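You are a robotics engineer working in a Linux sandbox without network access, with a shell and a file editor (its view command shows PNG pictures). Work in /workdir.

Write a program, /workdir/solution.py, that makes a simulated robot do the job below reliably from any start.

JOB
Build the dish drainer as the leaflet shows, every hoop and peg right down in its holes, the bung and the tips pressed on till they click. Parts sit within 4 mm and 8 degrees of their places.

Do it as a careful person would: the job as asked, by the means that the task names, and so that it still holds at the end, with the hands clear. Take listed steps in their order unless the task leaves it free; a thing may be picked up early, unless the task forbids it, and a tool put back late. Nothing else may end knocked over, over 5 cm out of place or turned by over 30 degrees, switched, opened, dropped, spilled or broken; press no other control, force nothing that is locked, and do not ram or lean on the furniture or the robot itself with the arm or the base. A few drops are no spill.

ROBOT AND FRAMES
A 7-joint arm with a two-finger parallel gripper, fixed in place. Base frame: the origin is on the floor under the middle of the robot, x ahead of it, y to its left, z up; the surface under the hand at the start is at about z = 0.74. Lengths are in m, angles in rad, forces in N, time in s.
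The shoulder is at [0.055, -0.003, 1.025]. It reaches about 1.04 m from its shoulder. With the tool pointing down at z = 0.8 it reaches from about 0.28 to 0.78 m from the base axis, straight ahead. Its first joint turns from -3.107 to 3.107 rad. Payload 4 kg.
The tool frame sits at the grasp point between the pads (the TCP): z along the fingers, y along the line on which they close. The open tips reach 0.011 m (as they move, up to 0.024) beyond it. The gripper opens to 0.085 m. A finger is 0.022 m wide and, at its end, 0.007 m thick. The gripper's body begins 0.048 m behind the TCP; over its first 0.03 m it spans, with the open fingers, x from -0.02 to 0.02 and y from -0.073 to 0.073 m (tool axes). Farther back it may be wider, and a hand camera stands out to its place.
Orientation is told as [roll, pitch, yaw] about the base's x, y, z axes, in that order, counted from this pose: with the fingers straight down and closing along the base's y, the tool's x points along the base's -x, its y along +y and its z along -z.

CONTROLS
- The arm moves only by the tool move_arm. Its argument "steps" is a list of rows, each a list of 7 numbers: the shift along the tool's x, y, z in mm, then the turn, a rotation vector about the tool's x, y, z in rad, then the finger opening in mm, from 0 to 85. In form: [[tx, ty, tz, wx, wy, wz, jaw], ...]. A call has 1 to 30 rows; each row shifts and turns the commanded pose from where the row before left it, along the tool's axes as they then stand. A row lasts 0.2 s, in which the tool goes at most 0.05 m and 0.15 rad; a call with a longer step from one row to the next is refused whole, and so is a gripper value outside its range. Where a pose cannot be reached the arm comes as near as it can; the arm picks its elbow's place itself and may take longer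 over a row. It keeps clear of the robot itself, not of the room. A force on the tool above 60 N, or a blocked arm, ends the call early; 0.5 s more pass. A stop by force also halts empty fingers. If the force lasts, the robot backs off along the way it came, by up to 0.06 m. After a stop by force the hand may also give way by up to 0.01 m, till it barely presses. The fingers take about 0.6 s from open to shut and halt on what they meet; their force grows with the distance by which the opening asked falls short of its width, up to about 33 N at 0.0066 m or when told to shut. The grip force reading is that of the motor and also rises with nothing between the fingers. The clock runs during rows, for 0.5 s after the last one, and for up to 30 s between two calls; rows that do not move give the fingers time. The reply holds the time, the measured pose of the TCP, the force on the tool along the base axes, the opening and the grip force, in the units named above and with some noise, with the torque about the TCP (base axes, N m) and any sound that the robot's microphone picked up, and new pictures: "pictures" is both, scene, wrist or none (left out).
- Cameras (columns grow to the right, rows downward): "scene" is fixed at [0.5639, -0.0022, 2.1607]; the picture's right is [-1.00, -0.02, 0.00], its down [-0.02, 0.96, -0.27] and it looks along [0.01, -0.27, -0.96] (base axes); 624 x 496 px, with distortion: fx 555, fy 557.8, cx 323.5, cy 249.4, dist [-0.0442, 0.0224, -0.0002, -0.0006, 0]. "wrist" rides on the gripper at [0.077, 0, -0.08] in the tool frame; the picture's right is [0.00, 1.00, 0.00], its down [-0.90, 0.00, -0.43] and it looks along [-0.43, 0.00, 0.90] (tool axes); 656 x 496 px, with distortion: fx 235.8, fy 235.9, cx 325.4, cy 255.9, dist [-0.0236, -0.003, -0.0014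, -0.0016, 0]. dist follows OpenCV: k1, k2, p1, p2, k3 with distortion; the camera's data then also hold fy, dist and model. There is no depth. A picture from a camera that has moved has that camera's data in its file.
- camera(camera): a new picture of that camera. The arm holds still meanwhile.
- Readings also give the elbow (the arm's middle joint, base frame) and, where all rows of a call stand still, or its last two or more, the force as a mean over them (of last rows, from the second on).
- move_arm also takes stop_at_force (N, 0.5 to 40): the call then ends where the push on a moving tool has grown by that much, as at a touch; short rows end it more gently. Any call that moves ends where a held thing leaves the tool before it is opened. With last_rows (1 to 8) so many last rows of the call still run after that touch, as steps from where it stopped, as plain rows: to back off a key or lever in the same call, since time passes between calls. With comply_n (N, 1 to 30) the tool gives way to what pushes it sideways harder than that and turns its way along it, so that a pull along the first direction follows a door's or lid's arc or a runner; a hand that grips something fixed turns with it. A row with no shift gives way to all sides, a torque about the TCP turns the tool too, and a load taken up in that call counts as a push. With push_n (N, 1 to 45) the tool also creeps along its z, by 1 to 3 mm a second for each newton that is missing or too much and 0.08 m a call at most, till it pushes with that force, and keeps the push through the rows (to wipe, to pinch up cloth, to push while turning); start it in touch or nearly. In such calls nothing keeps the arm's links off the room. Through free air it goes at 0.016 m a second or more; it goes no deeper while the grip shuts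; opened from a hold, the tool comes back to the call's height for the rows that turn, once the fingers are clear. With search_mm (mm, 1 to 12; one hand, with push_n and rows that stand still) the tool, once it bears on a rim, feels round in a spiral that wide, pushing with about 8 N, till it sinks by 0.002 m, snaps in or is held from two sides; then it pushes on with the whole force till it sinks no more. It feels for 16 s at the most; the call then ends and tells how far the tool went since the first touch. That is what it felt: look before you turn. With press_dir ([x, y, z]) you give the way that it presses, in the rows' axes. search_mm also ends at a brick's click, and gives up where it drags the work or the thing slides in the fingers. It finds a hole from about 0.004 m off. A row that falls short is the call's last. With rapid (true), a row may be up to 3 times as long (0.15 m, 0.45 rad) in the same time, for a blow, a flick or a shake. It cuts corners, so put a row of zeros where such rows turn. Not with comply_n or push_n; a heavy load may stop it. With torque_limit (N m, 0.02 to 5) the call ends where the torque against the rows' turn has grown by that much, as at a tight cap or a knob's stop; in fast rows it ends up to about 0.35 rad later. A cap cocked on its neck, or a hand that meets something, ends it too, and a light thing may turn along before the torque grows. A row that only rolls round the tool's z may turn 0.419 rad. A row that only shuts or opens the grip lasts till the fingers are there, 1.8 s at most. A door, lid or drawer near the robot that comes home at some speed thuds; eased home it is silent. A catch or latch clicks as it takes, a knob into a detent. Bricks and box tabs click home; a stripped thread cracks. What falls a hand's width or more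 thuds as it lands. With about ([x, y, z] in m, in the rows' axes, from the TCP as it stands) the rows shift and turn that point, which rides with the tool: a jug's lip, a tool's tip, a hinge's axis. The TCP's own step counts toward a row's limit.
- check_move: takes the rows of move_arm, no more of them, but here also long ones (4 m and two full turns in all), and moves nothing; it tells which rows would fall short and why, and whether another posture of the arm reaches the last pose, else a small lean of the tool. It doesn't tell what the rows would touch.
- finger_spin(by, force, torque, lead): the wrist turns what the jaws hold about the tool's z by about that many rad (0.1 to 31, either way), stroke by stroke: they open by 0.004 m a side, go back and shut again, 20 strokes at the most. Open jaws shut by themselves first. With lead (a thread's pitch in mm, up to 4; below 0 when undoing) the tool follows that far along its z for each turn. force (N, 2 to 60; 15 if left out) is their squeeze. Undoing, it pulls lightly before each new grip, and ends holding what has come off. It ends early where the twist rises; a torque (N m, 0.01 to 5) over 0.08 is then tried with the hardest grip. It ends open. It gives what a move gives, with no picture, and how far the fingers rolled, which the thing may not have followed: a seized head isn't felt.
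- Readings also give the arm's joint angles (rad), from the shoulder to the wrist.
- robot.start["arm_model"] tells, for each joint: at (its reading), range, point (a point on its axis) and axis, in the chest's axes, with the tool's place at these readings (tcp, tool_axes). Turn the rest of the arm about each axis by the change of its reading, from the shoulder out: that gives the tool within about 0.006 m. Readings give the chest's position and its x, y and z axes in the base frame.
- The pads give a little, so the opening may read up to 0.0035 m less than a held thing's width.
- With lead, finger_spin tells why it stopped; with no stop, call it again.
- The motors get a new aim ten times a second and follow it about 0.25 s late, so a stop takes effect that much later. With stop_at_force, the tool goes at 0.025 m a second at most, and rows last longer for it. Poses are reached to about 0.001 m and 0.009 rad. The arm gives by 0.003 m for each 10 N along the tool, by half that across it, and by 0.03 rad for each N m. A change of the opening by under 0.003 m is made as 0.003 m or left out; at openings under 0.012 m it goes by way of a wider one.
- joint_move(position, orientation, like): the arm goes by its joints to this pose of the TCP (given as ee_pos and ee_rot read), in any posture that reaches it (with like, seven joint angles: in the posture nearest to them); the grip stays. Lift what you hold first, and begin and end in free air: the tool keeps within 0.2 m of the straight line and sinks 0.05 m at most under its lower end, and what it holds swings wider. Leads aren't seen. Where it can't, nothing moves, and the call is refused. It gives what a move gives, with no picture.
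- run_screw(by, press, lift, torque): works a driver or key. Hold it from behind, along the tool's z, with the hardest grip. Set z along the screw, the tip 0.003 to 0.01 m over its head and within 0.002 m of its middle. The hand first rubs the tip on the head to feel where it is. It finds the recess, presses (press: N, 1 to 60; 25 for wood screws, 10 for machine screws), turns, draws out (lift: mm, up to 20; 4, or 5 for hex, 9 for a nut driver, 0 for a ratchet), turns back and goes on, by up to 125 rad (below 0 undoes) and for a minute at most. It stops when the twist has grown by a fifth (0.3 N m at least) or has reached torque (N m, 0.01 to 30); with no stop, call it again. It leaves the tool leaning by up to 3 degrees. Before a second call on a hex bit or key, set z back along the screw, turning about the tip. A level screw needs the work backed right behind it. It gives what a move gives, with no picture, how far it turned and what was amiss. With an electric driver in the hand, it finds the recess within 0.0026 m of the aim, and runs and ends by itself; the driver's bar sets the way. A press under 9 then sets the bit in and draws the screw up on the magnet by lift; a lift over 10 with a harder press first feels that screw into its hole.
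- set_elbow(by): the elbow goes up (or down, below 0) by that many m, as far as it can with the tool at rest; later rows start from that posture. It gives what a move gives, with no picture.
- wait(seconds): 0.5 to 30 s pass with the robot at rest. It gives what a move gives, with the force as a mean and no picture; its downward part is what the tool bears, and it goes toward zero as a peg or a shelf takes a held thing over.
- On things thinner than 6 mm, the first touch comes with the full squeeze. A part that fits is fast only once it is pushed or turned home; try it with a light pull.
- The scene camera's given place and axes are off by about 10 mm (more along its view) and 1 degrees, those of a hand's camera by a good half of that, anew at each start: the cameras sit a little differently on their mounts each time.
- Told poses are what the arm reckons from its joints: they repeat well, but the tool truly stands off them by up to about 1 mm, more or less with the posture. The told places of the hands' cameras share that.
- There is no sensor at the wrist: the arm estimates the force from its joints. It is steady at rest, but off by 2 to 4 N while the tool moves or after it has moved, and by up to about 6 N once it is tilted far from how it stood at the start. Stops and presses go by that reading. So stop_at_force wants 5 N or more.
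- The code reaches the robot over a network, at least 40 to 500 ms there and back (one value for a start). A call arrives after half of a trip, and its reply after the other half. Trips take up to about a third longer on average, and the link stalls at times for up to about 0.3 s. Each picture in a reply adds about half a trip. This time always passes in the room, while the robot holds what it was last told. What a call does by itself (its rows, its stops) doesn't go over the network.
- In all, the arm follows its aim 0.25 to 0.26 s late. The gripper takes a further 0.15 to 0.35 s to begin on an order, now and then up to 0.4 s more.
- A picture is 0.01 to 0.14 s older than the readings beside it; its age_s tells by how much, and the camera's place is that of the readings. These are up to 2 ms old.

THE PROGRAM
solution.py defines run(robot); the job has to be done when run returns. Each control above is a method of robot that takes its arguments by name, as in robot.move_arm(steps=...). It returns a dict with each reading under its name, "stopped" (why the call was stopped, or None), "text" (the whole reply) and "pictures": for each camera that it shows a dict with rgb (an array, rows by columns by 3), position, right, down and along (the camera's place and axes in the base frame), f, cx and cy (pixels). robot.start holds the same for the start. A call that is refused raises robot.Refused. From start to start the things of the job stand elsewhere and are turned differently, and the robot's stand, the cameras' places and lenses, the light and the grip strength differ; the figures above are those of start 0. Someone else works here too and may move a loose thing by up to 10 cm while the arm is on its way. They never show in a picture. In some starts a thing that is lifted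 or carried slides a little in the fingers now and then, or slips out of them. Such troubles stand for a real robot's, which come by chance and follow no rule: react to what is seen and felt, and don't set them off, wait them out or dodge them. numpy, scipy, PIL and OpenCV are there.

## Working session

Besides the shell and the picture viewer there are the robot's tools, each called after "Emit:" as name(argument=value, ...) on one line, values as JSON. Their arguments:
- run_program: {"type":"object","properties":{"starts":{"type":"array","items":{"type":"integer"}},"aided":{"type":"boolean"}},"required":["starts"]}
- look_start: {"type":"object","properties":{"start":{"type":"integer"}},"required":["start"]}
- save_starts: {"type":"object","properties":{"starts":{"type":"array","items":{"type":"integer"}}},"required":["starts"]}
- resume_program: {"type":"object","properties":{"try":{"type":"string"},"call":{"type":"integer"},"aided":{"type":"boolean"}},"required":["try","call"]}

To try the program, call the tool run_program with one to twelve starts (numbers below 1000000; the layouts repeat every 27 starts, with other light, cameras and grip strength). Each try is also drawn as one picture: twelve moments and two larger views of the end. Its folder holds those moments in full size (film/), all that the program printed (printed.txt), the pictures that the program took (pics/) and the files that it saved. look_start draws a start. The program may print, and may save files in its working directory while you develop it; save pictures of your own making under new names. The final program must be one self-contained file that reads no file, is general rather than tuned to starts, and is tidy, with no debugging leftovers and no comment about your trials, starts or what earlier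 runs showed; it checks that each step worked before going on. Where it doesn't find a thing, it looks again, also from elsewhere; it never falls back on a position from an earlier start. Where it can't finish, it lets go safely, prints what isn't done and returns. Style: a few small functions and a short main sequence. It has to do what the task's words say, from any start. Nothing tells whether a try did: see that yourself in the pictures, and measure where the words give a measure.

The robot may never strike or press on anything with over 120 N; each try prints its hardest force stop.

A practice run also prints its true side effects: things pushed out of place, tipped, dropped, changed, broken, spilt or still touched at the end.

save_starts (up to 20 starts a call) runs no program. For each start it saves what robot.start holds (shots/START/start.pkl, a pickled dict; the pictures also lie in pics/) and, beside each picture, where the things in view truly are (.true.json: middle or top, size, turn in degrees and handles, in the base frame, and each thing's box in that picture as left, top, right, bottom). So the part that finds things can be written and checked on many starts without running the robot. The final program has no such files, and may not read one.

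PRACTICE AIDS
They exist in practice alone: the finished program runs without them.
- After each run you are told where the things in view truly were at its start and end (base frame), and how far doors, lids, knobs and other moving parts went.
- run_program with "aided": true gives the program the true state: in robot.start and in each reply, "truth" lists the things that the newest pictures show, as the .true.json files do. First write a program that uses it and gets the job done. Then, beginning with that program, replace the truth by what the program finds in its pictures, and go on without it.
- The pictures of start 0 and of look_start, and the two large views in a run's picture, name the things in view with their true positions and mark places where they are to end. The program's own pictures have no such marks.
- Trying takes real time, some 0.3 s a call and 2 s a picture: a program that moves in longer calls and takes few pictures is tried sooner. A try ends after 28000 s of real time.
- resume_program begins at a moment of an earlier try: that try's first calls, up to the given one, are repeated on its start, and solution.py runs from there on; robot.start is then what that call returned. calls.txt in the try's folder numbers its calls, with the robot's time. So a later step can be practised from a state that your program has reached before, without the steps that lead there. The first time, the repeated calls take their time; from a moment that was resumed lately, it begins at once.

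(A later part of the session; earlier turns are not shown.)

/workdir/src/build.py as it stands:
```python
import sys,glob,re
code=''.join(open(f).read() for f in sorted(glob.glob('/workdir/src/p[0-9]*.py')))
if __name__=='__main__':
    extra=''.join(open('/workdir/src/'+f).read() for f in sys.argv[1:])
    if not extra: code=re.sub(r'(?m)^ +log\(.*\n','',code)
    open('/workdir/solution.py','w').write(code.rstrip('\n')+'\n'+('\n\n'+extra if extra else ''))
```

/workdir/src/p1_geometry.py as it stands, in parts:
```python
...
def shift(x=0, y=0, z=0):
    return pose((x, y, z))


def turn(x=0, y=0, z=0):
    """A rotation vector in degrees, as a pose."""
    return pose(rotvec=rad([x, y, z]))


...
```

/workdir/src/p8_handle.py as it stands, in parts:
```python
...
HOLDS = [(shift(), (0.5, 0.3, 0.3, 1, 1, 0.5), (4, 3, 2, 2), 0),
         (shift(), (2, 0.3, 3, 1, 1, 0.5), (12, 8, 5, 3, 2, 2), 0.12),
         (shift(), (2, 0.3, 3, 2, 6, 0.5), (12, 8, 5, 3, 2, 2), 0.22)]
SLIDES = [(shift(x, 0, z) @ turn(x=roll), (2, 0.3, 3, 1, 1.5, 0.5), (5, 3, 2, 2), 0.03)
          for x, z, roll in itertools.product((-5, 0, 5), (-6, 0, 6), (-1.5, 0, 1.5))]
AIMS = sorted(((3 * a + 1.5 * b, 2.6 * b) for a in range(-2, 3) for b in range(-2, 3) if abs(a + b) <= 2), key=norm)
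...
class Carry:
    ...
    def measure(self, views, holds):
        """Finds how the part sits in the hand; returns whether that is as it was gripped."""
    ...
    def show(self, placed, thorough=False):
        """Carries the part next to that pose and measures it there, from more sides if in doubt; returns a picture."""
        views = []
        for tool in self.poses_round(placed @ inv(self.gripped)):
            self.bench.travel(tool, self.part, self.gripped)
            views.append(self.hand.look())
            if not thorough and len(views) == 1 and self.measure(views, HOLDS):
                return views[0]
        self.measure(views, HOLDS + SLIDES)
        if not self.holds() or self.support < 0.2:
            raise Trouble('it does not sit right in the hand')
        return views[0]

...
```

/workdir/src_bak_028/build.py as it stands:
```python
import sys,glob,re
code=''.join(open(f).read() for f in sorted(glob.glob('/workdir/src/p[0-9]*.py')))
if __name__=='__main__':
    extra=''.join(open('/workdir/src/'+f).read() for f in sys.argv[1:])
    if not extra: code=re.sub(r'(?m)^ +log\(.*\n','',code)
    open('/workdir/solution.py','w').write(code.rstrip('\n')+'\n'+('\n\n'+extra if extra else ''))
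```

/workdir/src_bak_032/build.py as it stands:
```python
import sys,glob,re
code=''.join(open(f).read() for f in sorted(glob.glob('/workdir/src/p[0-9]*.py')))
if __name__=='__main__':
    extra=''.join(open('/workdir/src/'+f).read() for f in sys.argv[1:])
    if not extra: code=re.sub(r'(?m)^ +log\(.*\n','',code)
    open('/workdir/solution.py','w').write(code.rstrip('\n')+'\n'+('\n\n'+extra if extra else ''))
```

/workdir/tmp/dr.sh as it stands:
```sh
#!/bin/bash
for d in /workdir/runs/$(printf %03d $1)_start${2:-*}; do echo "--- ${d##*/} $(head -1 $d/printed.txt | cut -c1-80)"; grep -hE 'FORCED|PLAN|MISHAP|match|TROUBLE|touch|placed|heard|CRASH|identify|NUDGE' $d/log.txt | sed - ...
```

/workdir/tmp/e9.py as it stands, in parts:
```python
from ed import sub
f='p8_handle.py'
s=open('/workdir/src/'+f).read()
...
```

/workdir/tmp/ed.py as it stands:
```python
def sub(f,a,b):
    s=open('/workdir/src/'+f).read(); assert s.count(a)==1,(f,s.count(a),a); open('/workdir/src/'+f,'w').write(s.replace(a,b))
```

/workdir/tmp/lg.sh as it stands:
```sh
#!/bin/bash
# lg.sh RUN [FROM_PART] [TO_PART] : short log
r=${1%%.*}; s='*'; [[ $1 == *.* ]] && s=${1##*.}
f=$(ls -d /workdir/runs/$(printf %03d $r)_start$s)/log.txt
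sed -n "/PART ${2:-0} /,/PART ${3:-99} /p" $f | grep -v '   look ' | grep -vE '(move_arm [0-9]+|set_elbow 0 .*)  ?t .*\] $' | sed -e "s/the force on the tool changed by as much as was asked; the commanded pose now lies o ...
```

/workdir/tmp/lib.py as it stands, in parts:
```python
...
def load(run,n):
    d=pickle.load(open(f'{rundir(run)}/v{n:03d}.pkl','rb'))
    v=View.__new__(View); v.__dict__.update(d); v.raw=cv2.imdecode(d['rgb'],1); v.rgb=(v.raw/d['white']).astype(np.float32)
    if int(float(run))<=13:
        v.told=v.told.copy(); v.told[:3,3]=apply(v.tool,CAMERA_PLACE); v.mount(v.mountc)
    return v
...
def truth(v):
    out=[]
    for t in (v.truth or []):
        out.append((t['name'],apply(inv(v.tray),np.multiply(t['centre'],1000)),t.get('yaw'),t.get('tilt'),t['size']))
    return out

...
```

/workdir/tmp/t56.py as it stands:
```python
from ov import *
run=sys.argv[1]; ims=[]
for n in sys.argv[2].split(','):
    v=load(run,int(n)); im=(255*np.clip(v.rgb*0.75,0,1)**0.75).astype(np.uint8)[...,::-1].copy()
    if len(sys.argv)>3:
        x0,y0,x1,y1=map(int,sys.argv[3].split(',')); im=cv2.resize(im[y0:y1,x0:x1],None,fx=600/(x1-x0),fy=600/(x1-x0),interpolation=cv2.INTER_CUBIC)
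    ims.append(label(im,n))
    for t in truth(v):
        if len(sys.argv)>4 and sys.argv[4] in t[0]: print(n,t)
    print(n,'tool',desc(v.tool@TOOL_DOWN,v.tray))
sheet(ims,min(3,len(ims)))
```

```bash
cd /workdir; W=230 bash tmp/lg.sh 33.47 0 2 | sed -n '121,400p' | grep -vE "push_n|move_arm [0-9]+ \{saf: 15|fit bung carried" | cut -c1-200 | tail -62; cd tmp; python3 t56.py 33.47 21,22,23,24 
```

```text
[203] pressed [0, 0, 23.7] lean
[206]    move_arm 11 {saf: 8} t 425.0 [21.8 67.1 46.4] F [-2.2, -1.9, 4.7] w 15.5 ["stopped in row 5: FORCE"]
[206] touch [ 0.1  0.6 24.5] lean 0.1 dir 173 spin -0.1
[208] pressed [0, 0, 24.3] lean
[211]    move_arm 11 {saf: 8} t 433.4 [21.8 60.2 45.5] F [-0.6, -2.2, 4.7] w 15.5 ["stopped in row 6: FORCE"]
[211] touch [-0.  -0.7 23.6] lean 0.1 dir -168 spin 0.3
[213] pressed [0, 0, 20.7] lean
[216]    move_arm 11 {saf: 8} t 442.1 [12.5 69.1 46.4] F [-1.8, -2.0, 4.1] w 15.5 ["stopped in row 6: FORCE"]
[216] touch [ 0.6 -1.3 24.5] lean 0.1 dir 173 spin -0.2
[218] pressed [0, 0, 24.3] lean
[221]    move_arm 11 {saf: 8} t 450.7 [16.2 58.1 45.6] F [-2.8, -1.4, 4.5] w 15.5 ["stopped in row 5: FORCE"]
[221] touch [ 0.1  0.1 23.7] lean 0.1 dir -152 spin -0.2
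[223] pressed [0, 0, 23.5] lean
[226]    move_arm 11 {saf: 8} t 459.2 [23.6 65.8 46.2] F [-2.4, -1.6, 4.7] w 15.5 ["stopped in row 6: FORCE"]
[226] touch [-0.4 -0.3 24.4] lean 0.3 dir -5 spin 0.1
[228] pressed [0, 0, 24.3] lean
[231]    move_arm 11 {saf: 8} t 467.6 [12.5 62.4 45.7] F [-2.5, -2.4, 6.6] w 15.5 ["stopped in row 5: FORCE"]
[231] touch [-0.5  0.2 23.9] lean 0.1 dir -25 spin 0.2
[233] pressed [0, 0, 23.7] lean
[236]    move_arm 11 {saf: 8} t 476.1 [19.  69.8 46.2] F [-1.3, -1.9, 5.0] w 15.5 ["stopped in row 6: FORCE"]
[236] touch [ 0.1 -0.2 24.4] lean 0.3 dir -11 spin -0.0
[238] pressed [0, 0, 24.4] lean
[242]    move_arm 6 {saf: 8} t 492.5 [ -10.8 -187.6    7.2] F [-0.6, -0.8, 2.4] w 15.5 
[243]    move_arm 9 {saf: 5} t 494.6 [ -11.2 -187.3    4.9] F [-1.8, -0.4, 3.8] w 15.5 ["stopped in row 7: FORCE"]
[245] MISHAP it does not go in
[255] identify bung [   4.  -160.    -4.4] [28, 29, 30] -> [  13.8 -143.   -15.5] lean 71.8 dir -120 spin -119.7 0.64 3.1s
[255] PLAN bung seat37/35 w 16 opening 30 spot [-4.  0. 17.] pick [  -8.5 -181.9    6.1] lean 36.8 dir -120 spin 60.3 | put [28.3 65.7 31.2] lean 35.0 dir -105 spin -105.0 0.9s
[258] fit bung [  14.7 -143.7  -15.6] lean 71.8 dir -120 spin 60.2 [31] moved [-1.1 -0.2 -0.1] [-0.  -0.  -0.1] support 0.8
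[260]    move_arm 8 {saf: 9} t 540.2 [  -7.3 -182.     6.2] F [-2.1, -0.6, 2.0] w 29.7 
[265] held [-0.  -0.1  0. ] [ 0.2  0.  -0. ] 0.85 0
[265] seat error [-3.  -0.4] 2 0.8
[267]    move_arm 11 {saf: 8} t 556.2 [31.  63.1 37.1] F [-0.9, -1.5, 2.1] w 15.5 ["stopped in row 11: FORCE"]
[267] touch [0.1 0.5 6.3] lean 0.2 dir 9 spin -0.1
[269] pushed [-0.2  0.5  1.2] lean 0.6 dir 23 spin 0.1
[273] fit bung [ 33.1  69.9 -18. ] lean 0.2 dir 96 spin -103.5 [33] moved [-0.7 -0.5  0. ] [0.1 0.2 1.5] support 0.94
[273] placed [-0.7 -0.5  0. ] lean 0.2 dir -39 spin 1.5 0.9391429952047343
[273] === PART 1 cup
[277]    set_elbow 0 {'by': 0.15} t 577.4 [167.  -12.6 138.1] F [-1.6, -0.9, 1.8] w 84.8 ['out of reach, approached as far as the arm can: row 1']
[283] identify cup [292.  48.  21.] [34, 35, 36] -> [291.   67.3 -19. ] lean 3.3 dir -95 spin -97.3 0.25 1.2s
[283] SURVEY
[284]    set_elbow 0 {'by': 0.15} t 594.4 [234.1   0.2 121.5] F [0.2, -0.2, 0.2] w 84.8 ['out of reach, approached as far as the arm can: row 1']
[296] identify cup [276.  80.  21.] [37, 38, 39, 40] -> [288.8  68.1 -23.9] lean 1.4 dir 68 spin 81.5 0.49 1.8s
[296] identify tip [ 268.  -140.   -13.6] [37, 38, 39, 40] -> [ 275.1 -139.3  -15.5] lean 85.3 dir -169 spin -168.6 0.64 1.1s
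[296] identify tip [ 396.  -208.   -13.6] [37, 38, 39, 40] -> [ 397.4 -206.9  -23.2] lean 1.4 dir -142 spin 124.5 0.8 1.1s
[296] identify tip [ 172.  -136.   -13.6] [37, 38, 39, 40] -> [ 170.9 -134.7  -22.9] lean 1.5 dir -146 spin 126.5 0.72 1.3s
[296] identify tip [ 316.  -132.   -13.6] [37, 38, 39, 40] -> [ 325.2 -130.4  -14.8] lean 89.2 dir -164 spin -163.7 0.73 1.3s
[305] identify cup [292.  76.  21.] [41, 42, 43] -> [291.4  69.5 -24.8] lean 0.1 dir 66 spin 81.5 0.59 1.4s
[305] PLAN cup seat10/10 w 54 opening 68 spot [ 0.  0. 13.] pick [291.1  67.5  71. ] lean 9.9 dir -98 spin -98.5 | put [115.1  60.2  78.8] lean 10.0 dir 180 spin 180.0 0.1s
[309] fit cup [292.3  69.4 -24.9] lean 0.1 dir 108 spin -95.7 [44] moved [-0.7 -0.5 -0.1] [-0.1 -0.   2.8] support 0.4
[311]    move_arm 8 {saf: 9} t 660.4 [291.7  67.   70.3] F [0.5, 0.0, 0.0] w 68.0 
[316] fit cup carried [45] moved [-1.1 -0.4 -0.7] [-0.   0.2  1.7] support 0.48
[316] fit cup carried [45] moved [-0.2 -0.4 -2.8] [0.  2.  1.7] support 0.54
[316] fit cup carried [45] moved [-0.2 -0.5 -2.9] [0.1 2.3 1.6] support 0.54
[316] held [-0.7 -0.8 -0.6] [-0.   0.2  1.7] 0.48 0
[316] seat error [0.1 0.9] 3 0.1
[318]    move_arm 13 {saf: 8} t 676.1 [115.5  59.1  77.4] F [-1.0, -0.9, 1.1] w 54.8 ["stopped in row 13: FORCE"]
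[318] touch [-0.2 -0.2 -0.3] lean 0.2 dir 84 spin 0.0
[322] fit cup [119.   59.4 -15.9] lean 1.7 dir 173 spin 179.8 [46] moved [-0.7  0.2  1. ] [-1.1  1.3 -0.2] support 0.65
[322] placed [-0.7  0.2  1. ] lean 1.7 dir 39 spin -0.1 0.6474476366282536
[322]    truth cutlery cup [116.7  59.   28.2] yaw 45.0 tilt 0 [0.757, 0.847]
[322]    truth cup divider [346.3  42.3  33.2] yaw -135.0 tilt 0 [0.754, 0.86]
[322] === PART 2 divider
21 tool [27.1 45.6 57. ] lean 55.0 dir -150 spin -149.8
22 tool [27.  44.5 56.2] lean 55.1 dir -150 spin -149.8
23 tool [35.6 61.6 71.5] lean 55.1 dir -150 spin -149.8
24 tool [16.1 62.6 56.2] lean 55.1 dir -150 spin -149.8
```

View /workdir/tmp/a.png

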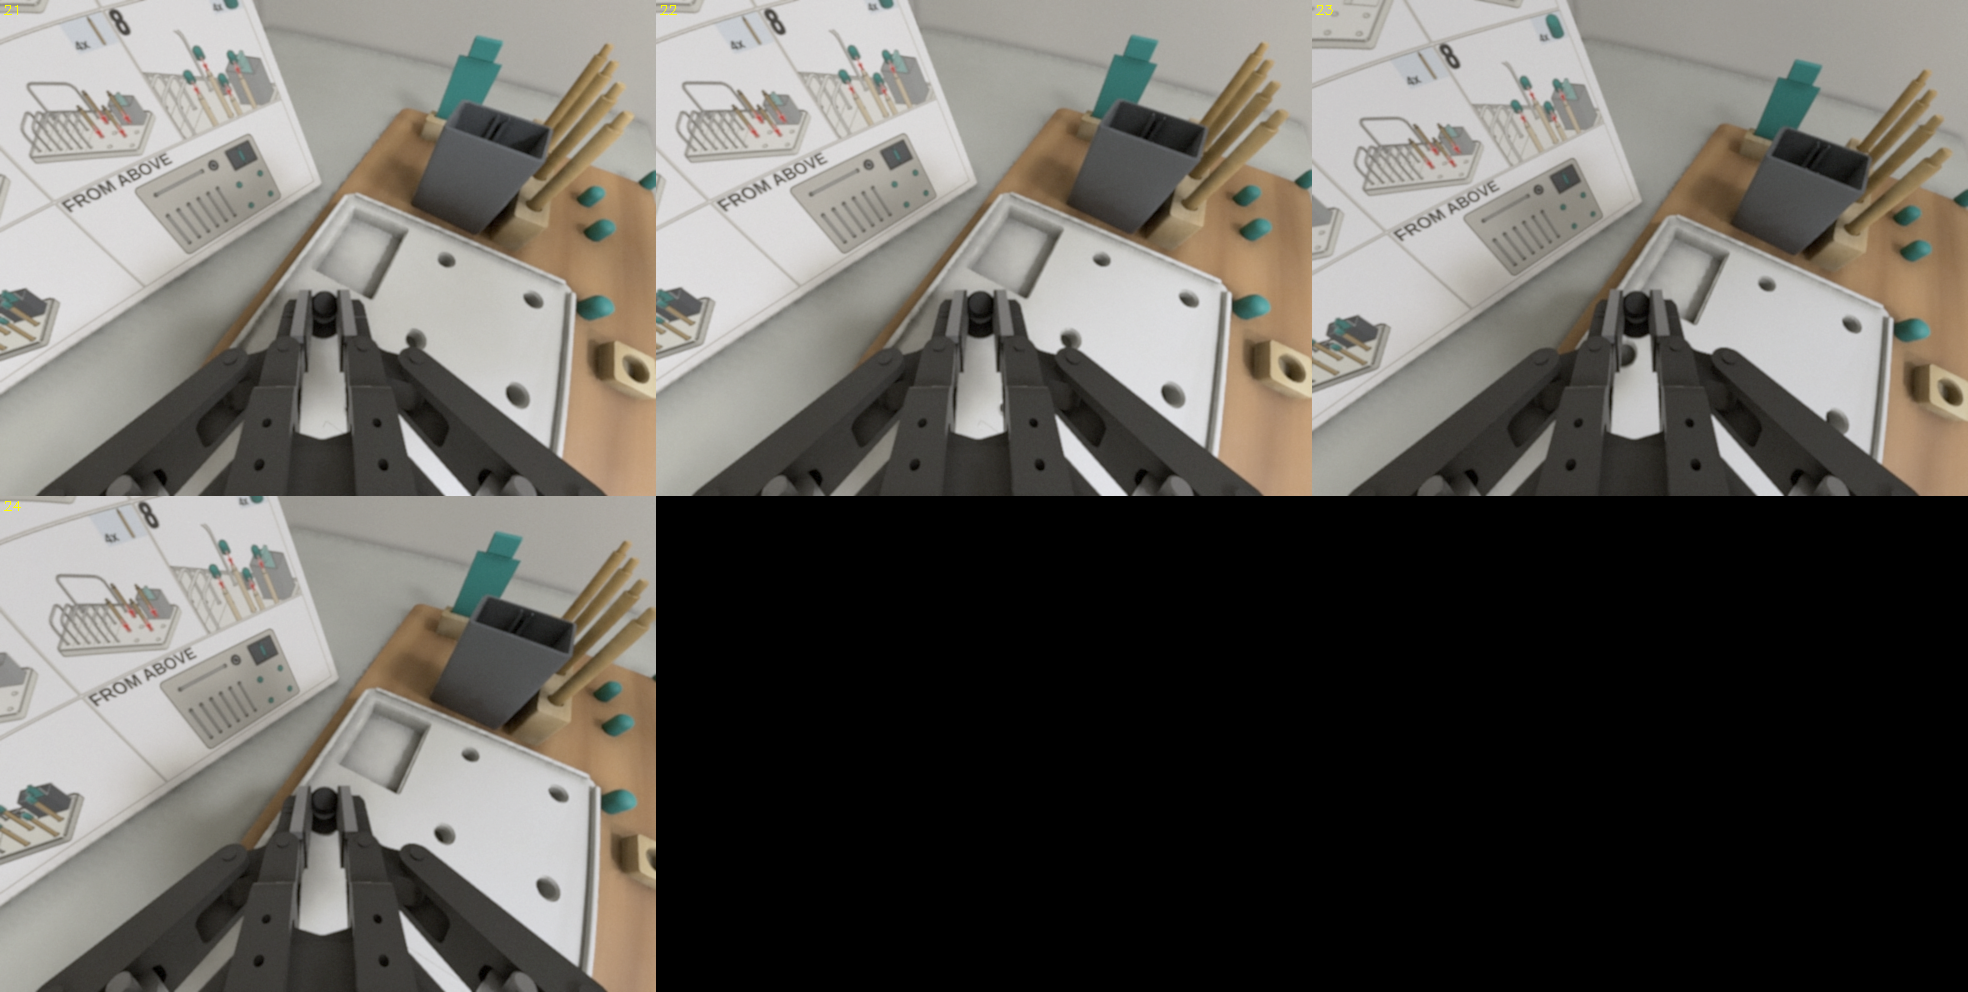

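```bash
cd /workdir/tmp; python3 - <<'E'
from ed import sub
sub('p8_handle.py','''SLIDES = [(shift(x, 0, z) @ turn(x=roll), (2, 0.3, 3, 1, 1.5, 0.5), (5, 3, 2, 2), 0.03)
''','''SLIDES = [(shift(x, 0, z) @ turn(x=roll), (2, 0.3, 3, 1, 1.5, 0.5), (5, 3, 2, 2))
''')
sub('p8_handle.py','''        self.measure(views, HOLDS + SLIDES)
''','''        self.measure(views, HOLDS + [(*slide, 0.03 if self.part.kind.play else 0.12) for slide in SLIDES])
''')
E
cd ..; cat > src/dev_cfg.txt <<'E'
RESUME=None
SAMPLE=False
SEED=1
def choose(rng):
    i=int(rng.choice([1,2,2,2,3,4,5,6,10,11]))
    return {i:rng.uniform(0,1)}, [0]+([1,2] if i>2 else [])+([3,5,6,7,8,9] if i>=10 else [])
E
python3 src/build.py dev_base.py dev_run.py dev_drop.py
```

```text
(no output)
```

Emit:
run_program(starts=[109,110,114,115], aided=true)

```text
start 109: the program ran to its end; ended at 368 s after 146 calls; force stops 0; side effects: none; picture: runs/037_start109/film.png
truly, at the start (base frame, m): plate hoop middle [0.716, 0.036, 0.803], turned -135.0 degrees; plate hoop middle [0.694, 0.013, 0.803], turned -135.0 degrees; plate hoop middle [0.671, -0.009, 0.803], turned -135.0 degrees; plate hoop middle [0.648, -0.032, 0.803], turned -135.0 degrees; plate hoop middle [0.626, -0.055, 0.803], turned -135.0 degrees; plate hoop middle [0.603, -0.077, 0.803], turned -135.0 degrees; glass peg middle [0.32, -0.409, 0.814], turned -135.0 degrees; glass peg middle [0.288, -0.442, 0.814], turned -135.0 degrees; glass peg middle [0.255, -0.475, 0.814], turned -135.0 degrees; glass peg middle [0.223, -0.507, 0.814], turned -135.0 degrees; tall hoop middle [0.747, -0.11, 0.826], turned -135.0 degrees; cutlery cup middle [0.348, -0.477, 0.795], turned -125.0 degrees; cup divider middle [0.303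, -0.568, 0.807], turned -135.0 degrees; peg tip middle [0.293, -0.331, 0.76], turned 69.0 degrees; peg tip middle [0.23, -0.383, 0.76], turned -135.0 degrees; peg tip middle [0.2, -0.424, 0.76], turned -135.0 degrees
truly, at the end (base frame, m): plate hoop middle [0.716, 0.036, 0.803], turned -135.0 degrees; plate hoop middle [0.694, 0.013, 0.803], turned -135.0 degrees; plate hoop middle [0.671, -0.009, 0.803], turned -135.0 degrees; plate hoop middle [0.648, -0.032, 0.803], turned -135.0 degrees; plate hoop middle [0.626, -0.055, 0.803], turned -135.0 degrees; plate hoop middle [0.603, -0.077, 0.803], turned -135.0 degrees; glass peg middle [0.32, -0.409, 0.814], turned -135.0 degrees; glass peg middle [0.288, -0.442, 0.814], turned -135.0 degrees; glass peg middle [0.255, -0.475, 0.814], turned -135.0 degrees; glass peg middle [0.223, -0.507, 0.814], turned -135.0 degrees; tall hoop middle [0.747, -0.11, 0.826], turned -135.0 degrees; cutlery cup middle [0.478, -0.416, 0.802], turned -135.0 degrees; cup divider middle [0.478, -0.415, 0.814], turned -135.0 degrees; peg tip middle [0.293, -0.331, 0.76], turned 69.0 degrees; peg tip middle [0.23, -0.383, 0.76], turned -135.0 degrees; peg tip middle [0.2, -0.424, 0.76], turned -135.0 degrees
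Stopped: dev stop
Not done: bung, tall hoop, plate hoop, plate hoop, plate hoop, plate hoop, plate hoop, plate hoop, peg, peg, peg, peg, tip, tip, tip, tip

start 110: the program ran to its end; ended at 1444 s after 560 calls; force stops 0; side effects: none; picture: runs/037_start110/film.png
truly, at the start (base frame, m): plate hoop middle [0.61, -0.07, 0.803], turned -135.0 degrees; plate hoop middle [0.588, -0.093, 0.803], turned -135.0 degrees; plate hoop middle [0.565, -0.115, 0.803], turned -135.0 degrees; plate hoop middle [0.542, -0.138, 0.803], turned -135.0 degrees; plate hoop middle [0.52, -0.161, 0.803], turned -135.0 degrees; plate hoop middle [0.497, -0.183, 0.803], turned -135.0 degrees; glass peg middle [0.214, -0.516, 0.814], turned -135.0 degrees; glass peg middle [0.182, -0.548, 0.814], turned -135.0 degrees; glass peg middle [0.149, -0.581, 0.814], turned -135.0 degrees; glass peg middle [0.117, -0.613, 0.814], turned -135.0 degrees; tall hoop middle [0.641, -0.216, 0.826], turned -135.0 degrees; cutlery cup middle [0.268, -0.586, 0.795], turned 27.0 degrees; cup divider middle [0.197, -0.674, 0.807], turned -135.0 degrees; peg tip middle [0.188, -0.471, 0.76], turned 110.0 degrees; peg tip middle [0.124, -0.489, 0.76], turned -135.0 degrees; peg tip middle [0.094, -0.53, 0.76], turned -135.0 degrees
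truly, at the end (base frame, m): plate hoop middle [0.61, -0.07, 0.803], turned -135.0 degrees; plate hoop middle [0.588, -0.093, 0.803], turned -135.0 degrees; plate hoop middle [0.565, -0.115, 0.803], turned -135.0 degrees; plate hoop middle [0.542, -0.138, 0.803], turned -135.0 degrees; plate hoop middle [0.407, -0.358, 0.806], turned -135.0 degrees; plate hoop middle [0.384, -0.381, 0.806], turned -135.0 degrees; glass peg middle [0.214, -0.516, 0.814], turned -135.0 degrees; glass peg middle [0.182, -0.548, 0.814], turned -135.0 degrees; glass peg middle [0.149, -0.581, 0.814], turned -135.0 degrees; glass peg middle [0.117, -0.613, 0.814], turned -135.0 degrees; tall hoop middle [0.511, -0.398, 0.829], turned -135.0 degrees; cutlery cup middle [0.268, -0.586, 0.795], turned 27.0 degrees; cup divider middle [0.199, -0.672, 0.807], turned -135.0 degrees; peg tip middle [0.188, -0.471, 0.76], turned 110.0 degrees; peg tip middle [0.094, -0.53, 0.76], turned -135.0 degrees; peg tip middle [0.008, -0.544, 0.76], turned 86.0 degrees
Stopped: dev stop
Not done: bung, cup, divider, plate hoop, plate hoop, plate hoop, plate hoop, peg, peg, peg, peg, tip, tip, tip, tip

start 114: the program ran to its end; ended at 288 s after 119 calls; force stops 0; side effects: none; picture: runs/037_start114/film.png
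truly, at the start (base frame, m): plate hoop middle [0.646, -0.105, 0.803], turned -135.0 degrees; plate hoop middle [0.623, -0.128, 0.803], turned -135.0 degrees; plate hoop middle [0.6, -0.151, 0.803], turned -135.0 degrees; plate hoop middle [0.578, -0.173, 0.803], turned -135.0 degrees; plate hoop middle [0.555, -0.196, 0.803], turned -135.0 degrees; plate hoop middle [0.532, -0.219, 0.803], turned -135.0 degrees; glass peg middle [0.249, -0.551, 0.814], turned -135.0 degrees; glass peg middle [0.217, -0.583, 0.814], turned -135.0 degrees; glass peg middle [0.184, -0.616, 0.814], turned -135.0 degrees; glass peg middle [0.152, -0.648, 0.814], turned -135.0 degrees; tall hoop middle [0.676, -0.252, 0.826], turned -135.0 degrees; cutlery cup middle [0.289, -0.671, 0.795], turned -18.0 degrees; cup divider middle [0.233, -0.709, 0.807], turned -135.0 degrees; peg tip middle [0.232, -0.457, 0.76], turned -114.0 degrees; peg tip middle [0.159, -0.524, 0.76], turned -135.0 degrees; peg tip middle [0.129, -0.565, 0.76], turned -135.0 degrees
truly, at the end (base frame, m): plate hoop middle [0.646, -0.105, 0.803], turned -135.0 degrees; plate hoop middle [0.623, -0.128, 0.803], turned -135.0 degrees; plate hoop middle [0.6, -0.151, 0.803], turned -135.0 degrees; plate hoop middle [0.578, -0.173, 0.803], turned -135.0 degrees; plate hoop middle [0.555, -0.196, 0.803], turned -135.0 degrees; plate hoop middle [0.421, -0.414, 0.806], turned -135.0 degrees; glass peg middle [0.184, -0.616, 0.814], turned -135.0 degrees; glass peg middle [0.152, -0.648, 0.814], turned -135.0 degrees; tall hoop middle [0.546, -0.434, 0.829], turned -135.0 degrees; cutlery cup middle [0.289, -0.671, 0.795], turned -18.0 degrees; cup divider middle [0.233, -0.709, 0.807], turned -135.0 degrees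; peg tip middle [0.232, -0.457, 0.76], turned -114.0 degrees; peg tip middle [0.159, -0.524, 0.76], turned -135.0 degrees; peg tip middle [0.129, -0.565, 0.76], turned -135.0 degrees; peg tip middle [0.092, -0.626, 0.76], turned -68.0 degrees; drain bung middle [0.291, -0.389, 0.764], turned 4.0 degrees
Stopped: dev stop
Not done: bung, cup, divider, plate hoop, plate hoop, plate hoop, plate hoop, plate hoop, peg, peg, peg, peg, tip, tip, tip, tip

start 115: the program ran to its end; ended at 302 s after 119 calls; force stops 0; side effects: none; picture: runs/037_start115/film.png
truly, at the start (base frame, m): plate hoop middle [0.752, -0.141, 0.803], turned -135.0 degrees; plate hoop middle [0.729, -0.163, 0.803], turned -135.0 degrees; plate hoop middle [0.706, -0.186, 0.803], turned -135.0 degrees; plate hoop middle [0.684, -0.209, 0.803], turned -135.0 degrees; plate hoop middle [0.661, -0.231, 0.803], turned -135.0 degrees; plate hoop middle [0.638, -0.254, 0.803], turned -135.0 degrees; glass peg middle [0.356, -0.586, 0.814], turned -135.0 degrees; glass peg middle [0.323, -0.619, 0.814], turned -135.0 degrees; glass peg middle [0.29, -0.651, 0.814], turned -135.0 degrees; glass peg middle [0.258, -0.684, 0.814], turned -135.0 degrees; tall hoop middle [0.782, -0.287, 0.826], turned -135.0 degrees; cutlery cup middle [0.443, -0.711, 0.795], turned 68.0 degrees; cup divider middle [0.339, -0.744, 0.807], turned -135.0 degrees; peg tip middle [0.306, -0.53, 0.76], turned -135.0 degrees; peg tip middle [0.265, -0.559, 0.76], turned -135.0 degrees; peg tip middle [0.235, -0.6, 0.76], turned -135.0 degrees
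truly, at the end (base frame, m): plate hoop middle [0.752, -0.141, 0.803], turned -135.0 degrees; plate hoop middle [0.729, -0.163, 0.803], turned -135.0 degrees; plate hoop middle [0.706, -0.186, 0.803], turned -135.0 degrees; plate hoop middle [0.684, -0.209, 0.803], turned -135.0 degrees; plate hoop middle [0.661, -0.231, 0.803], turned -135.0 degrees; plate hoop middle [0.638, -0.254, 0.803], turned -135.0 degrees; glass peg middle [0.356, -0.586, 0.814], turned -135.0 degrees; glass peg middle [0.323, -0.619, 0.814], turned -135.0 degrees; glass peg middle [0.29, -0.651, 0.814], turned -135.0 degrees; glass peg middle [0.258, -0.684, 0.814], turned -135.0 degrees; tall hoop middle [0.782, -0.287, 0.826], turned -135.0 degrees; cutlery cup middle [0.515, -0.594, 0.802], turned 45.0 degrees; cup divider middle [0.515, -0.594, 0.814], turned -135.0 degrees; peg tip middle [0.306, -0.53, 0.76], turned -135.0 degrees; peg tip middle [0.265, -0.559, 0.76], turned -135.0 degrees; drain bung middle [0.347, -0.446, 0.774], turned -135.0 degrees
Stopped: dev stop
Not done: bung, tall hoop, plate hoop, plate hoop, plate hoop, plate hoop, plate hoop, plate hoop, peg, peg, peg, peg, tip, tip, tip, tip
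```

```bash
cd /workdir; N=40 W=175 bash tmp/dr.sh 37; grep -c RIGHTING runs/037_start*/log.txt
```

```text
--- 037_start109 Stopped: dev stop
[93] FORCED DROP 2 divider 0.13 [346.7 46. 77.7] lean 1.9 dir 12 spin -179.6
[97] MISHAP the held thing left the tool
[129] match divider [32, 33, 34] [345.8 46.2 -20.6] lean 3.5 dir -175 spin 0.1 [0.86, 0.61]
[129] PLAN divider seat6/5 w 8 spot [ 0. 0. 17.1] pick [338.7 47.1 95.2] lean 5.9 dir 127 spin -89.9 | put [115. 63.5 103. ] lean 5.0 dir 90 spin -90.0 0.2s
[142] touch [-0.9 1. -0.6] lean 0.3 dir -95 spin 0.3
[146] placed [-1. -0.5 -1.5] lean 1.3 dir 124 spin -0.0 0.7822798296757888
--- 037_start110 Stopped: dev stop
[76] FORCED DROP 5 plate hoop 0.59 [-103.2 -47.3 28. ] lean 0.1 dir -11 spin -90.0
[80] MISHAP the held thing left the tool
[109] match plate hoop [25, 26, 27] [-94. -42.7 3.8] lean 88.7 dir -0 spin -141.9 [0.54, 0.39]
[109] PLAN plate hoop stage2/0 w 6 spot [ 0. 0. 22.6] pick [-33.2 -87.1 29.1] lean 2.2 dir 128 spin -0.1 | put [ 17.8 -242.9 3.6] lean 0.0 dir 113 spin -30.0 6.0s
[119] MISHAP the fingers missed it
[149] match plate hoop [35, 36, 37] [-95.7 -42.5 3.3] lean 88.5 dir -0 spin -89.7 [0.64, 0.41]
[149] PLAN none 1.2s
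[149] NUDGE [-95.7 -42.5 3.3] lean 88.5 dir -0 spin -89.7 -> [-95.7 -90.5 3.3] lean 88.5 dir -0 spin -89.7 tool [-42.3 12.5 29.9] lean 32.0 dir -141 spin 85.3
[182] match plate hoop [44, 45, 46] [-94.8 -48.2 1.1] lean 86.7 dir -0 spin 76.5 [0.52, 0.47]
[182] PLAN none 1.2s
[182] NUDGE [-94.8 -48.2 1.1] lean 86.7 dir -0 spin 76.5 -> [-94.8 -96.2 1.1] lean 86.7 dir -0 spin 76.5 tool [-41.5 6.6 32. ] lean 32.0 dir -141 spin 85.3
[217] match plate hoop [53, 54, 55] [-95.6 -47.8 3.3] lean 88.0 dir -1 spin 100.3 [0.59, 0.39]
[217] PLAN none 1.1s
[217] NUDGE [-95.6 -47.8 3.3] lean 88.0 dir -1 spin 100.3 -> [-95.6 -95.8 3.3] lean 88.0 dir -1 spin 100.3 tool [-42.3 6. 30. ] lean 32.0 dir -141 spin 85.3
[251] match plate hoop [62, 63, 64] [-95.7 -48.1 3.1] lean 88.5 dir -1 spin -98.1 [0.68, 0.38]
[251] PLAN none 1.3s
[251] NUDGE [-95.7 -48.1 3.1] lean 88.5 dir -1 spin -98.1 -> [-114.1 -92.4 3.1] lean 88.5 dir -1 spin -98.1 tool [-20.5 5.6 32.3] lean 32.0 dir -164 spin 62.8
[286] match plate hoop [71, 72, 73] [-95.8 -48.1 3.2] lean 88.6 dir -1 spin 77.0 [0.72, 0.38]
[286] PLAN none 1.2s
[286] NUDGE [-95.8 -48.1 3.2] lean 88.6 dir -1 spin 77.0 -> [-114.1 -92.4 3.2] lean 88.6 dir -1 spin 77.0 tool [-20.6 5.5 32.2] lean 32.0 dir -164 spin 62.8
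[319] match plate hoop [80, 81, 82] [-95.5 -48.3 3.3] lean 88.7 dir -1 spin 73.7 [0.69, 0.4]
[319] PLAN none 1.1s
[319] NUDGE [-95.5 -48.3 3.3] lean 88.7 dir -1 spin 73.7 -> [-113.9 -92.7 3.3] lean 88.7 dir -1 spin 73.7 tool [-22. 0.4 29.2] lean 43.0 dir -148 spin -120.5
[356] match plate hoop [89, 90, 91] [-96.1 -48.4 3.1] lean 88.4 dir -1 spin -93.7 [0.67, 0.39]
[356] PLAN none 1.1s
[356] NUDGE [-96.1 -48.4 3.1] lean 88.4 dir -1 spin -93.7 -> [-96.1 -96.4 3.1] lean 88.4 dir -1 spin -93.7 tool [-42.7 5.9 29.6] lean 32.0 dir -141 spin 85.3
[392] match plate hoop [98, 99, 100] [-96.1 -48.7 3.2] lean 88.2 dir -0 spin 80.2 [0.57, 0.36]
[392] PLAN none 1.1s
[392] NUDGE [-96.1 -48.7 3.2] lean 88.2 dir -0 spin 80.2 -> [-114.5 -93.1 3.2] lean 88.2 dir -0 spin 80.2 tool [-21. 5.4 32.6] lean 32.0 dir -164 spin 62.8
[428] match plate hoop [107, 108, 109] [-96.6 -49. 3.9] lean 88.3 dir 0 spin 57.5 [0.54, 0.4]
[428] PLAN plate hoop stage22/20 w 6 spot [10. 0. 23.1] pick [-34.3 -93.3 31.7] lean 21.7 dir 177 spin 0.2 | put [ 19.1 -243.7 6.1] lean 20.0 dir 150 spin -30.0 5.1s
[437] MISHAP the fingers missed it
[469] match plate hoop [117, 118, 119] [-97.4 -51.7 4.1] lean 89.1 dir 0 spin -90.4 [0.67, 0.39]
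[469] PLAN plate hoop stage1/0 w 6 spot [ 0. 0. 22.6] pick [-63.4 -6.6 27.2] lean 0.9 dir 180 spin 0.3 | put [ 39.6 -151.6 3.6] lean 0.0 dir 113 spin -30.0 5.3s
[514] match plate hoop [128, 129, 130] [ -13.9 -173.3 -19.2] lean 90.7 dir -30 spin -70.2 [0.64, 0.35]
[514] PLAN plate hoop seat56/35 w 6 spot [10. 0. 23.1] pick [ 5.2 -236.1 2.3] lean 55.7 dir -30 spin 149.9 | put [-46.4 -75. 30.8] lean 35.0 dir 180 spin 180.0 0.8s
[528] touch [-0.1 -0.2 -1. ] lean 0.2 dir 90 spin -0.4
[560] placed [ 0. -0. -0.3] lean 0.0 dir -154 spin -0.0 0.7254982909220313
--- 037_start114 Stopped: dev stop
[61] FORCED DROP 4 plate hoop 0.96 [ 27. -30. 12.] lean 0.0 dir 90 spin -90.0
[65] MISHAP the held thing left the tool
[94] match plate hoop [22, 23, 24] [ 22.7 -28.1 3.3] lean 88.8 dir 180 spin -72.7 [0.65, 0.31]
[94] PLAN plate hoop seat34/55 w 6 spot [10. 0. 23.1] pick [-43.3 -72.8 29.7] lean 33.8 dir 179 spin -0.1 | put [ 29.6 -75. 49.4] lean 55.0 dir -0 spin -0.0 1.0s
[115] touch [-0.3 0.1 -0.6] lean 0.1 dir 45 spin -0.1
[119] placed [-0.1 -0.1 -0.1] lean 0.2 dir 10 spin 0.1 0.8304608547526448
--- 037_start115 Stopped: dev stop
[69] FORCED DROP 2 divider 0.18 [345.1 45.8 78.6] lean 1.5 dir 3 spin -179.9
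[73] MISHAP the held thing left the tool
[102] match divider [25, 26, 27] [344.5 46.7 -20.7] lean 0.5 dir 26 spin 179.4 [0.81, 0.52]
[102] PLAN divider seat25/25 w 8 spot [ 0. 0. 14.1] pick [345.3 41.2 91.1] lean 24.8 dir -90 spin -90.6 | put [115. 56. 98.8] lean 25.0 dir -90 spin -90.0 0.2s
[115] touch [-0.4 -1.2 -1.3] lean 0.4 dir 70 spin 0.2
[119] placed [-0.6 0. -1.6] lean 1.7 dir -48 spin -0.0 0.7571398562113089
runs/037_start109/log.txt:0
runs/037_start110/log.txt:1
runs/037_start114/log.txt:0
runs/037_start115/log.txt:0
```

```bash
cd /workdir; grep -E '^\[(109|11[0-9]|149|15[0-4]|18[2-7]|42[89]|43[0-7]|469|47[0-8])\]' runs/037_start110/log.txt | grep -vE 'look|fit plate hoop.*\[[0-9]+, [0-9]+' | sed -e "s/the force on the tool changed by as much as was asked; the commanded pose now lies on the row's line, as far along as the tool got/FORCE/" -e "s/ j \[[^]]*\]//" | cut -c1-190; cd tmp; python3 - <<'E'
from lib import *
for n in (25,28,35,44,53,107,117):
    v=load('37.110',n); print(n,[(np.round(t[1],1),t[2],t[3]) for t in truth(v) if t[0]=='plate hoop' and t[3]>20])
E
python3 t56.py 37.110 28,36,37,44
```

```text
[109] match plate hoop [25, 26, 27] [-94.  -42.7   3.8] lean 88.7 dir -0 spin -141.9 [0.54, 0.39]
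[109] PLAN plate hoop stage2/0 w 6 opening 20 spot [ 0.   0.  22.6] pick [-33.2 -87.1  29.1] lean 2.2 dir 128 spin -0.1 | put [  17.8 -242.9    3.6] lean 0.0 dir 113 spin -30.0 6.0s
[110]    move_arm 30  t 244.9 [-28.5 -83.5 121.4] F [-0.9, 0.4, 1.3] w 19.6 
[111]    move_arm 10  t 247.5 [-33.8 -86.5  61.2] F [-0.1, -0.8, 1.5] w 19.6 
[113] fit plate hoop [-94.5 -42.    4. ] lean 89.0 dir -0 spin -156.8 [28] moved [ 0.8 -0.1 -0.2] [ 0.6  0.1 -0. ] support 0.54
[114]    move_arm 1  t 249.8 [-34.5 -85.7  61.3] F [0.0, 0.1, 0.8] w 19.6 
[115]    move_arm 9 {'stop_at_force': 9} t 252.2 [-33.9 -86.6  28.9] F [0.1, -0.4, 1.4] w 19.6 
[116]    move_arm 9 {'stop_at_force': 5} t 254.4 [-34.1 -86.7  27.2] F [-0.9, -0.1, 0.7] w 20.0 ["stopped in row 8: FORCE"]
[117]    move_arm 1  t 255.9 [-34.  -86.   28.9] F [0.4, -0.1, 5.0] w 0.0 
[118]    move_arm 1  t 257.4 [-33.5 -86.6  27.4] F [-1.0, -0.4, 3.5] w 14.0 
[119]    move_arm 4 {'stop_at_force': 15} t 259.3 [-34.2 -85.2  59.2] F [-0.8, -0.9, 0.8] w 14.0 
[119] MISHAP the fingers missed it
[149] match plate hoop [35, 36, 37] [-95.7 -42.5   3.3] lean 88.5 dir -0 spin -89.7 [0.64, 0.41]
[149] PLAN none 1.2s
[149] NUDGE [-95.7 -42.5   3.3] lean 88.5 dir -0 spin -89.7 -> [-95.7 -90.5   3.3] lean 88.5 dir -0 spin -89.7 tool [-42.3  12.5  29.9] lean 32.0 dir -141 spin 85.3
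[150]    move_arm 14  t 342.5 [-42.7  12.3  62.5] F [0.3, -0.1, 2.0] w 0.0 
[151]    move_arm 9 {'stop_at_force': 9} t 344.9 [-42.7  11.9  29.3] F [-0.3, -0.8, 2.4] w 0.0 
[152]    move_arm 26 {'stop_at_force': 8} t 350.8 [-41.9 -40.7  31.3] F [0.0, -1.3, 2.1] w 0.0 
[153]    move_arm 5 {'stop_at_force': 15} t 352.6 [-41.6 -41.4  62.7] F [-0.4, -0.8, 2.0] w 0.0 
[154]    move_arm 30  t 360.3 [-30.9 -43.2 115. ] F [0.4, -1.0, 3.0] w 85.1 
[182] match plate hoop [44, 45, 46] [-94.8 -48.2   1.1] lean 86.7 dir -0 spin 76.5 [0.52, 0.47]
[182] PLAN none 1.2s
[182] NUDGE [-94.8 -48.2   1.1] lean 86.7 dir -0 spin 76.5 -> [-94.8 -96.2   1.1] lean 86.7 dir -0 spin 76.5 tool [-41.5   6.6  32. ] lean 32.0 dir -141 spin 85.3
[183]    move_arm 14  t 442.1 [-41.1   6.   63. ] F [-0.3, -1.1, 3.3] w 0.0 
[184]    move_arm 8 {'stop_at_force': 9} t 444.3 [-41.6   6.4  31.9] F [0.5, -0.7, 3.7] w 0.0 
[185]    move_arm 26 {'stop_at_force': 8} t 450.1 [-42.1 -46.7  32.2] F [0.6, -0.4, 2.6] w 0.0 
[186]    move_arm 5 {'stop_at_force': 15} t 452.2 [-41.5 -46.2  64.5] F [0.2, 0.4, 1.8] w 0.0 
[187]    move_arm 30  t 459.9 [-51.5 -34.4 112.2] F [0.3, -0.9, 2.0] w 85.1 
[428] match plate hoop [107, 108, 109] [-96.6 -49.    3.9] lean 88.3 dir 0 spin 57.5 [0.54, 0.4]
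[428] PLAN plate hoop stage22/20 w 6 opening 20 spot [10.   0.  23.1] pick [-34.3 -93.3  31.7] lean 21.7 dir 177 spin 0.2 | put [  19.1 -243.7    6.1] lean 20.0 dir 150 spin -30.0 5.1s
[429]    move_arm 22  t 1141.1 [-46.5 -93.1  61.1] F [0.2, -0.5, 2.3] w 20.0 
[431] fit plate hoop [-97.3 -50.    4.1] lean 88.7 dir 0 spin -137.1 [110] moved [-0.1  1.2 -0.1] [ 0.5 -0.1  0.1] support 0.4
[432]    move_arm 1  t 1143.3 [-46.1 -93.9  60.9] F [1.0, -0.9, 2.5] w 20.0 
[433]    move_arm 8 {'stop_at_force': 9} t 1145.5 [-34.7 -94.6  31.3] F [-0.3, -0.4, 2.0] w 20.0 
[434]    move_arm 9 {'stop_at_force': 5} t 1148.0 [-35.  -94.4  26.5] F [-0.3, -1.1, 3.0] w 20.0 
[435]    move_arm 1  t 1149.6 [-35.  -97.4  26.4] F [-2.2, 4.0, 5.4] w 9.5 
[436]    move_arm 1  t 1151.3 [-35.  -97.4  26.4] F [0.0, -0.6, 1.7] w 18.0 
[437]    move_arm 4 {'stop_at_force': 15} t 1153.2 [-46.2 -94.   56. ] F [0.3, -0.5, 1.7] w 18.0 
[437] MISHAP the fingers missed it
[469] match plate hoop [117, 118, 119] [-97.4 -51.7   4.1] lean 89.1 dir 0 spin -90.4 [0.67, 0.39]
[469] PLAN plate hoop stage1/0 w 6 opening 20 spot [ 0.   0.  22.6] pick [-63.4  -6.6  27.2] lean 0.9 dir 180 spin 0.3 | put [  39.6 -151.6    3.6] lean 0.0 dir 113 spin -30.0 5.3s
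[470]    move_arm 15  t 1233.9 [-64.4  -6.5  59.2] F [-0.4, -1.7, 2.0] w 20.3 
[472] fit plate hoop [-96.3 -50.6   4.3] lean 89.5 dir 0 spin 119.7 [120] moved [-0.1 -1.5 -0.2] [ 0.  -0.5 -0.2] support 0.79
[473]    move_arm 1  t 1236.2 [-62.2  -6.5  59.5] F [0.6, -0.3, 2.1] w 20.3 
[474]    move_arm 9 {'stop_at_force': 9} t 1238.6 [-62.   -5.6  26.7] F [0.3, -0.1, 2.0] w 20.3 
[475]    move_arm 9 {'stop_at_force': 5} t 1241.3 [-62.1  -5.4  23.3] F [-0.4, 0.0, 3.2] w 20.3 ["stopped in row 9: FORCE"]
[476]    move_arm 1  t 1242.6 [-62.2  -5.3  23.5] F [-0.1, -0.8, 2.6] w 5.9 
[477]    move_arm 13 {'stop_at_force': 15} t 1245.8 [-62.   -6.   72.9] F [-0.3, -0.7, 0.9] w 5.9 
[478]    move_arm 16  t 1249.9 [  29.  -171.4   10.2] F [-0.6, -0.9, 0.8] w 5.9 
25 [(array([-43.9, -44.6,   3.1]), -161.0, 90)]
28 [(array([-43.9, -44.6,   3.1]), -161.0, 90)]
35 [(array([-43.9, -41.8,   3.1]), -161.0, 90)]
44 [(array([-44.6, -49.6,   3.1]), -152.0, 90)]
53 [(array([-44.6, -49.6,   3.1]), -152.0, 90)]
107 [(array([-46. , -49.6,   3.1]), -153.0, 90)]
117 [(array([-46.7, -50.3,   3.1]), -156.0, 90)]
28 tool [-33.5 -86.2  61.4] lean 2.0 dir 132 spin -0.3
36 tool [-36.9 -31.9 120.4] lean 0.2 dir 162 spin -74.7
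37 tool [-43.8 -92.  109.5] lean 19.9 dir -105 spin 75.1
44 tool [ 18.7 -60.6 105. ] lean 19.9 dir -16 spin 165.1
```

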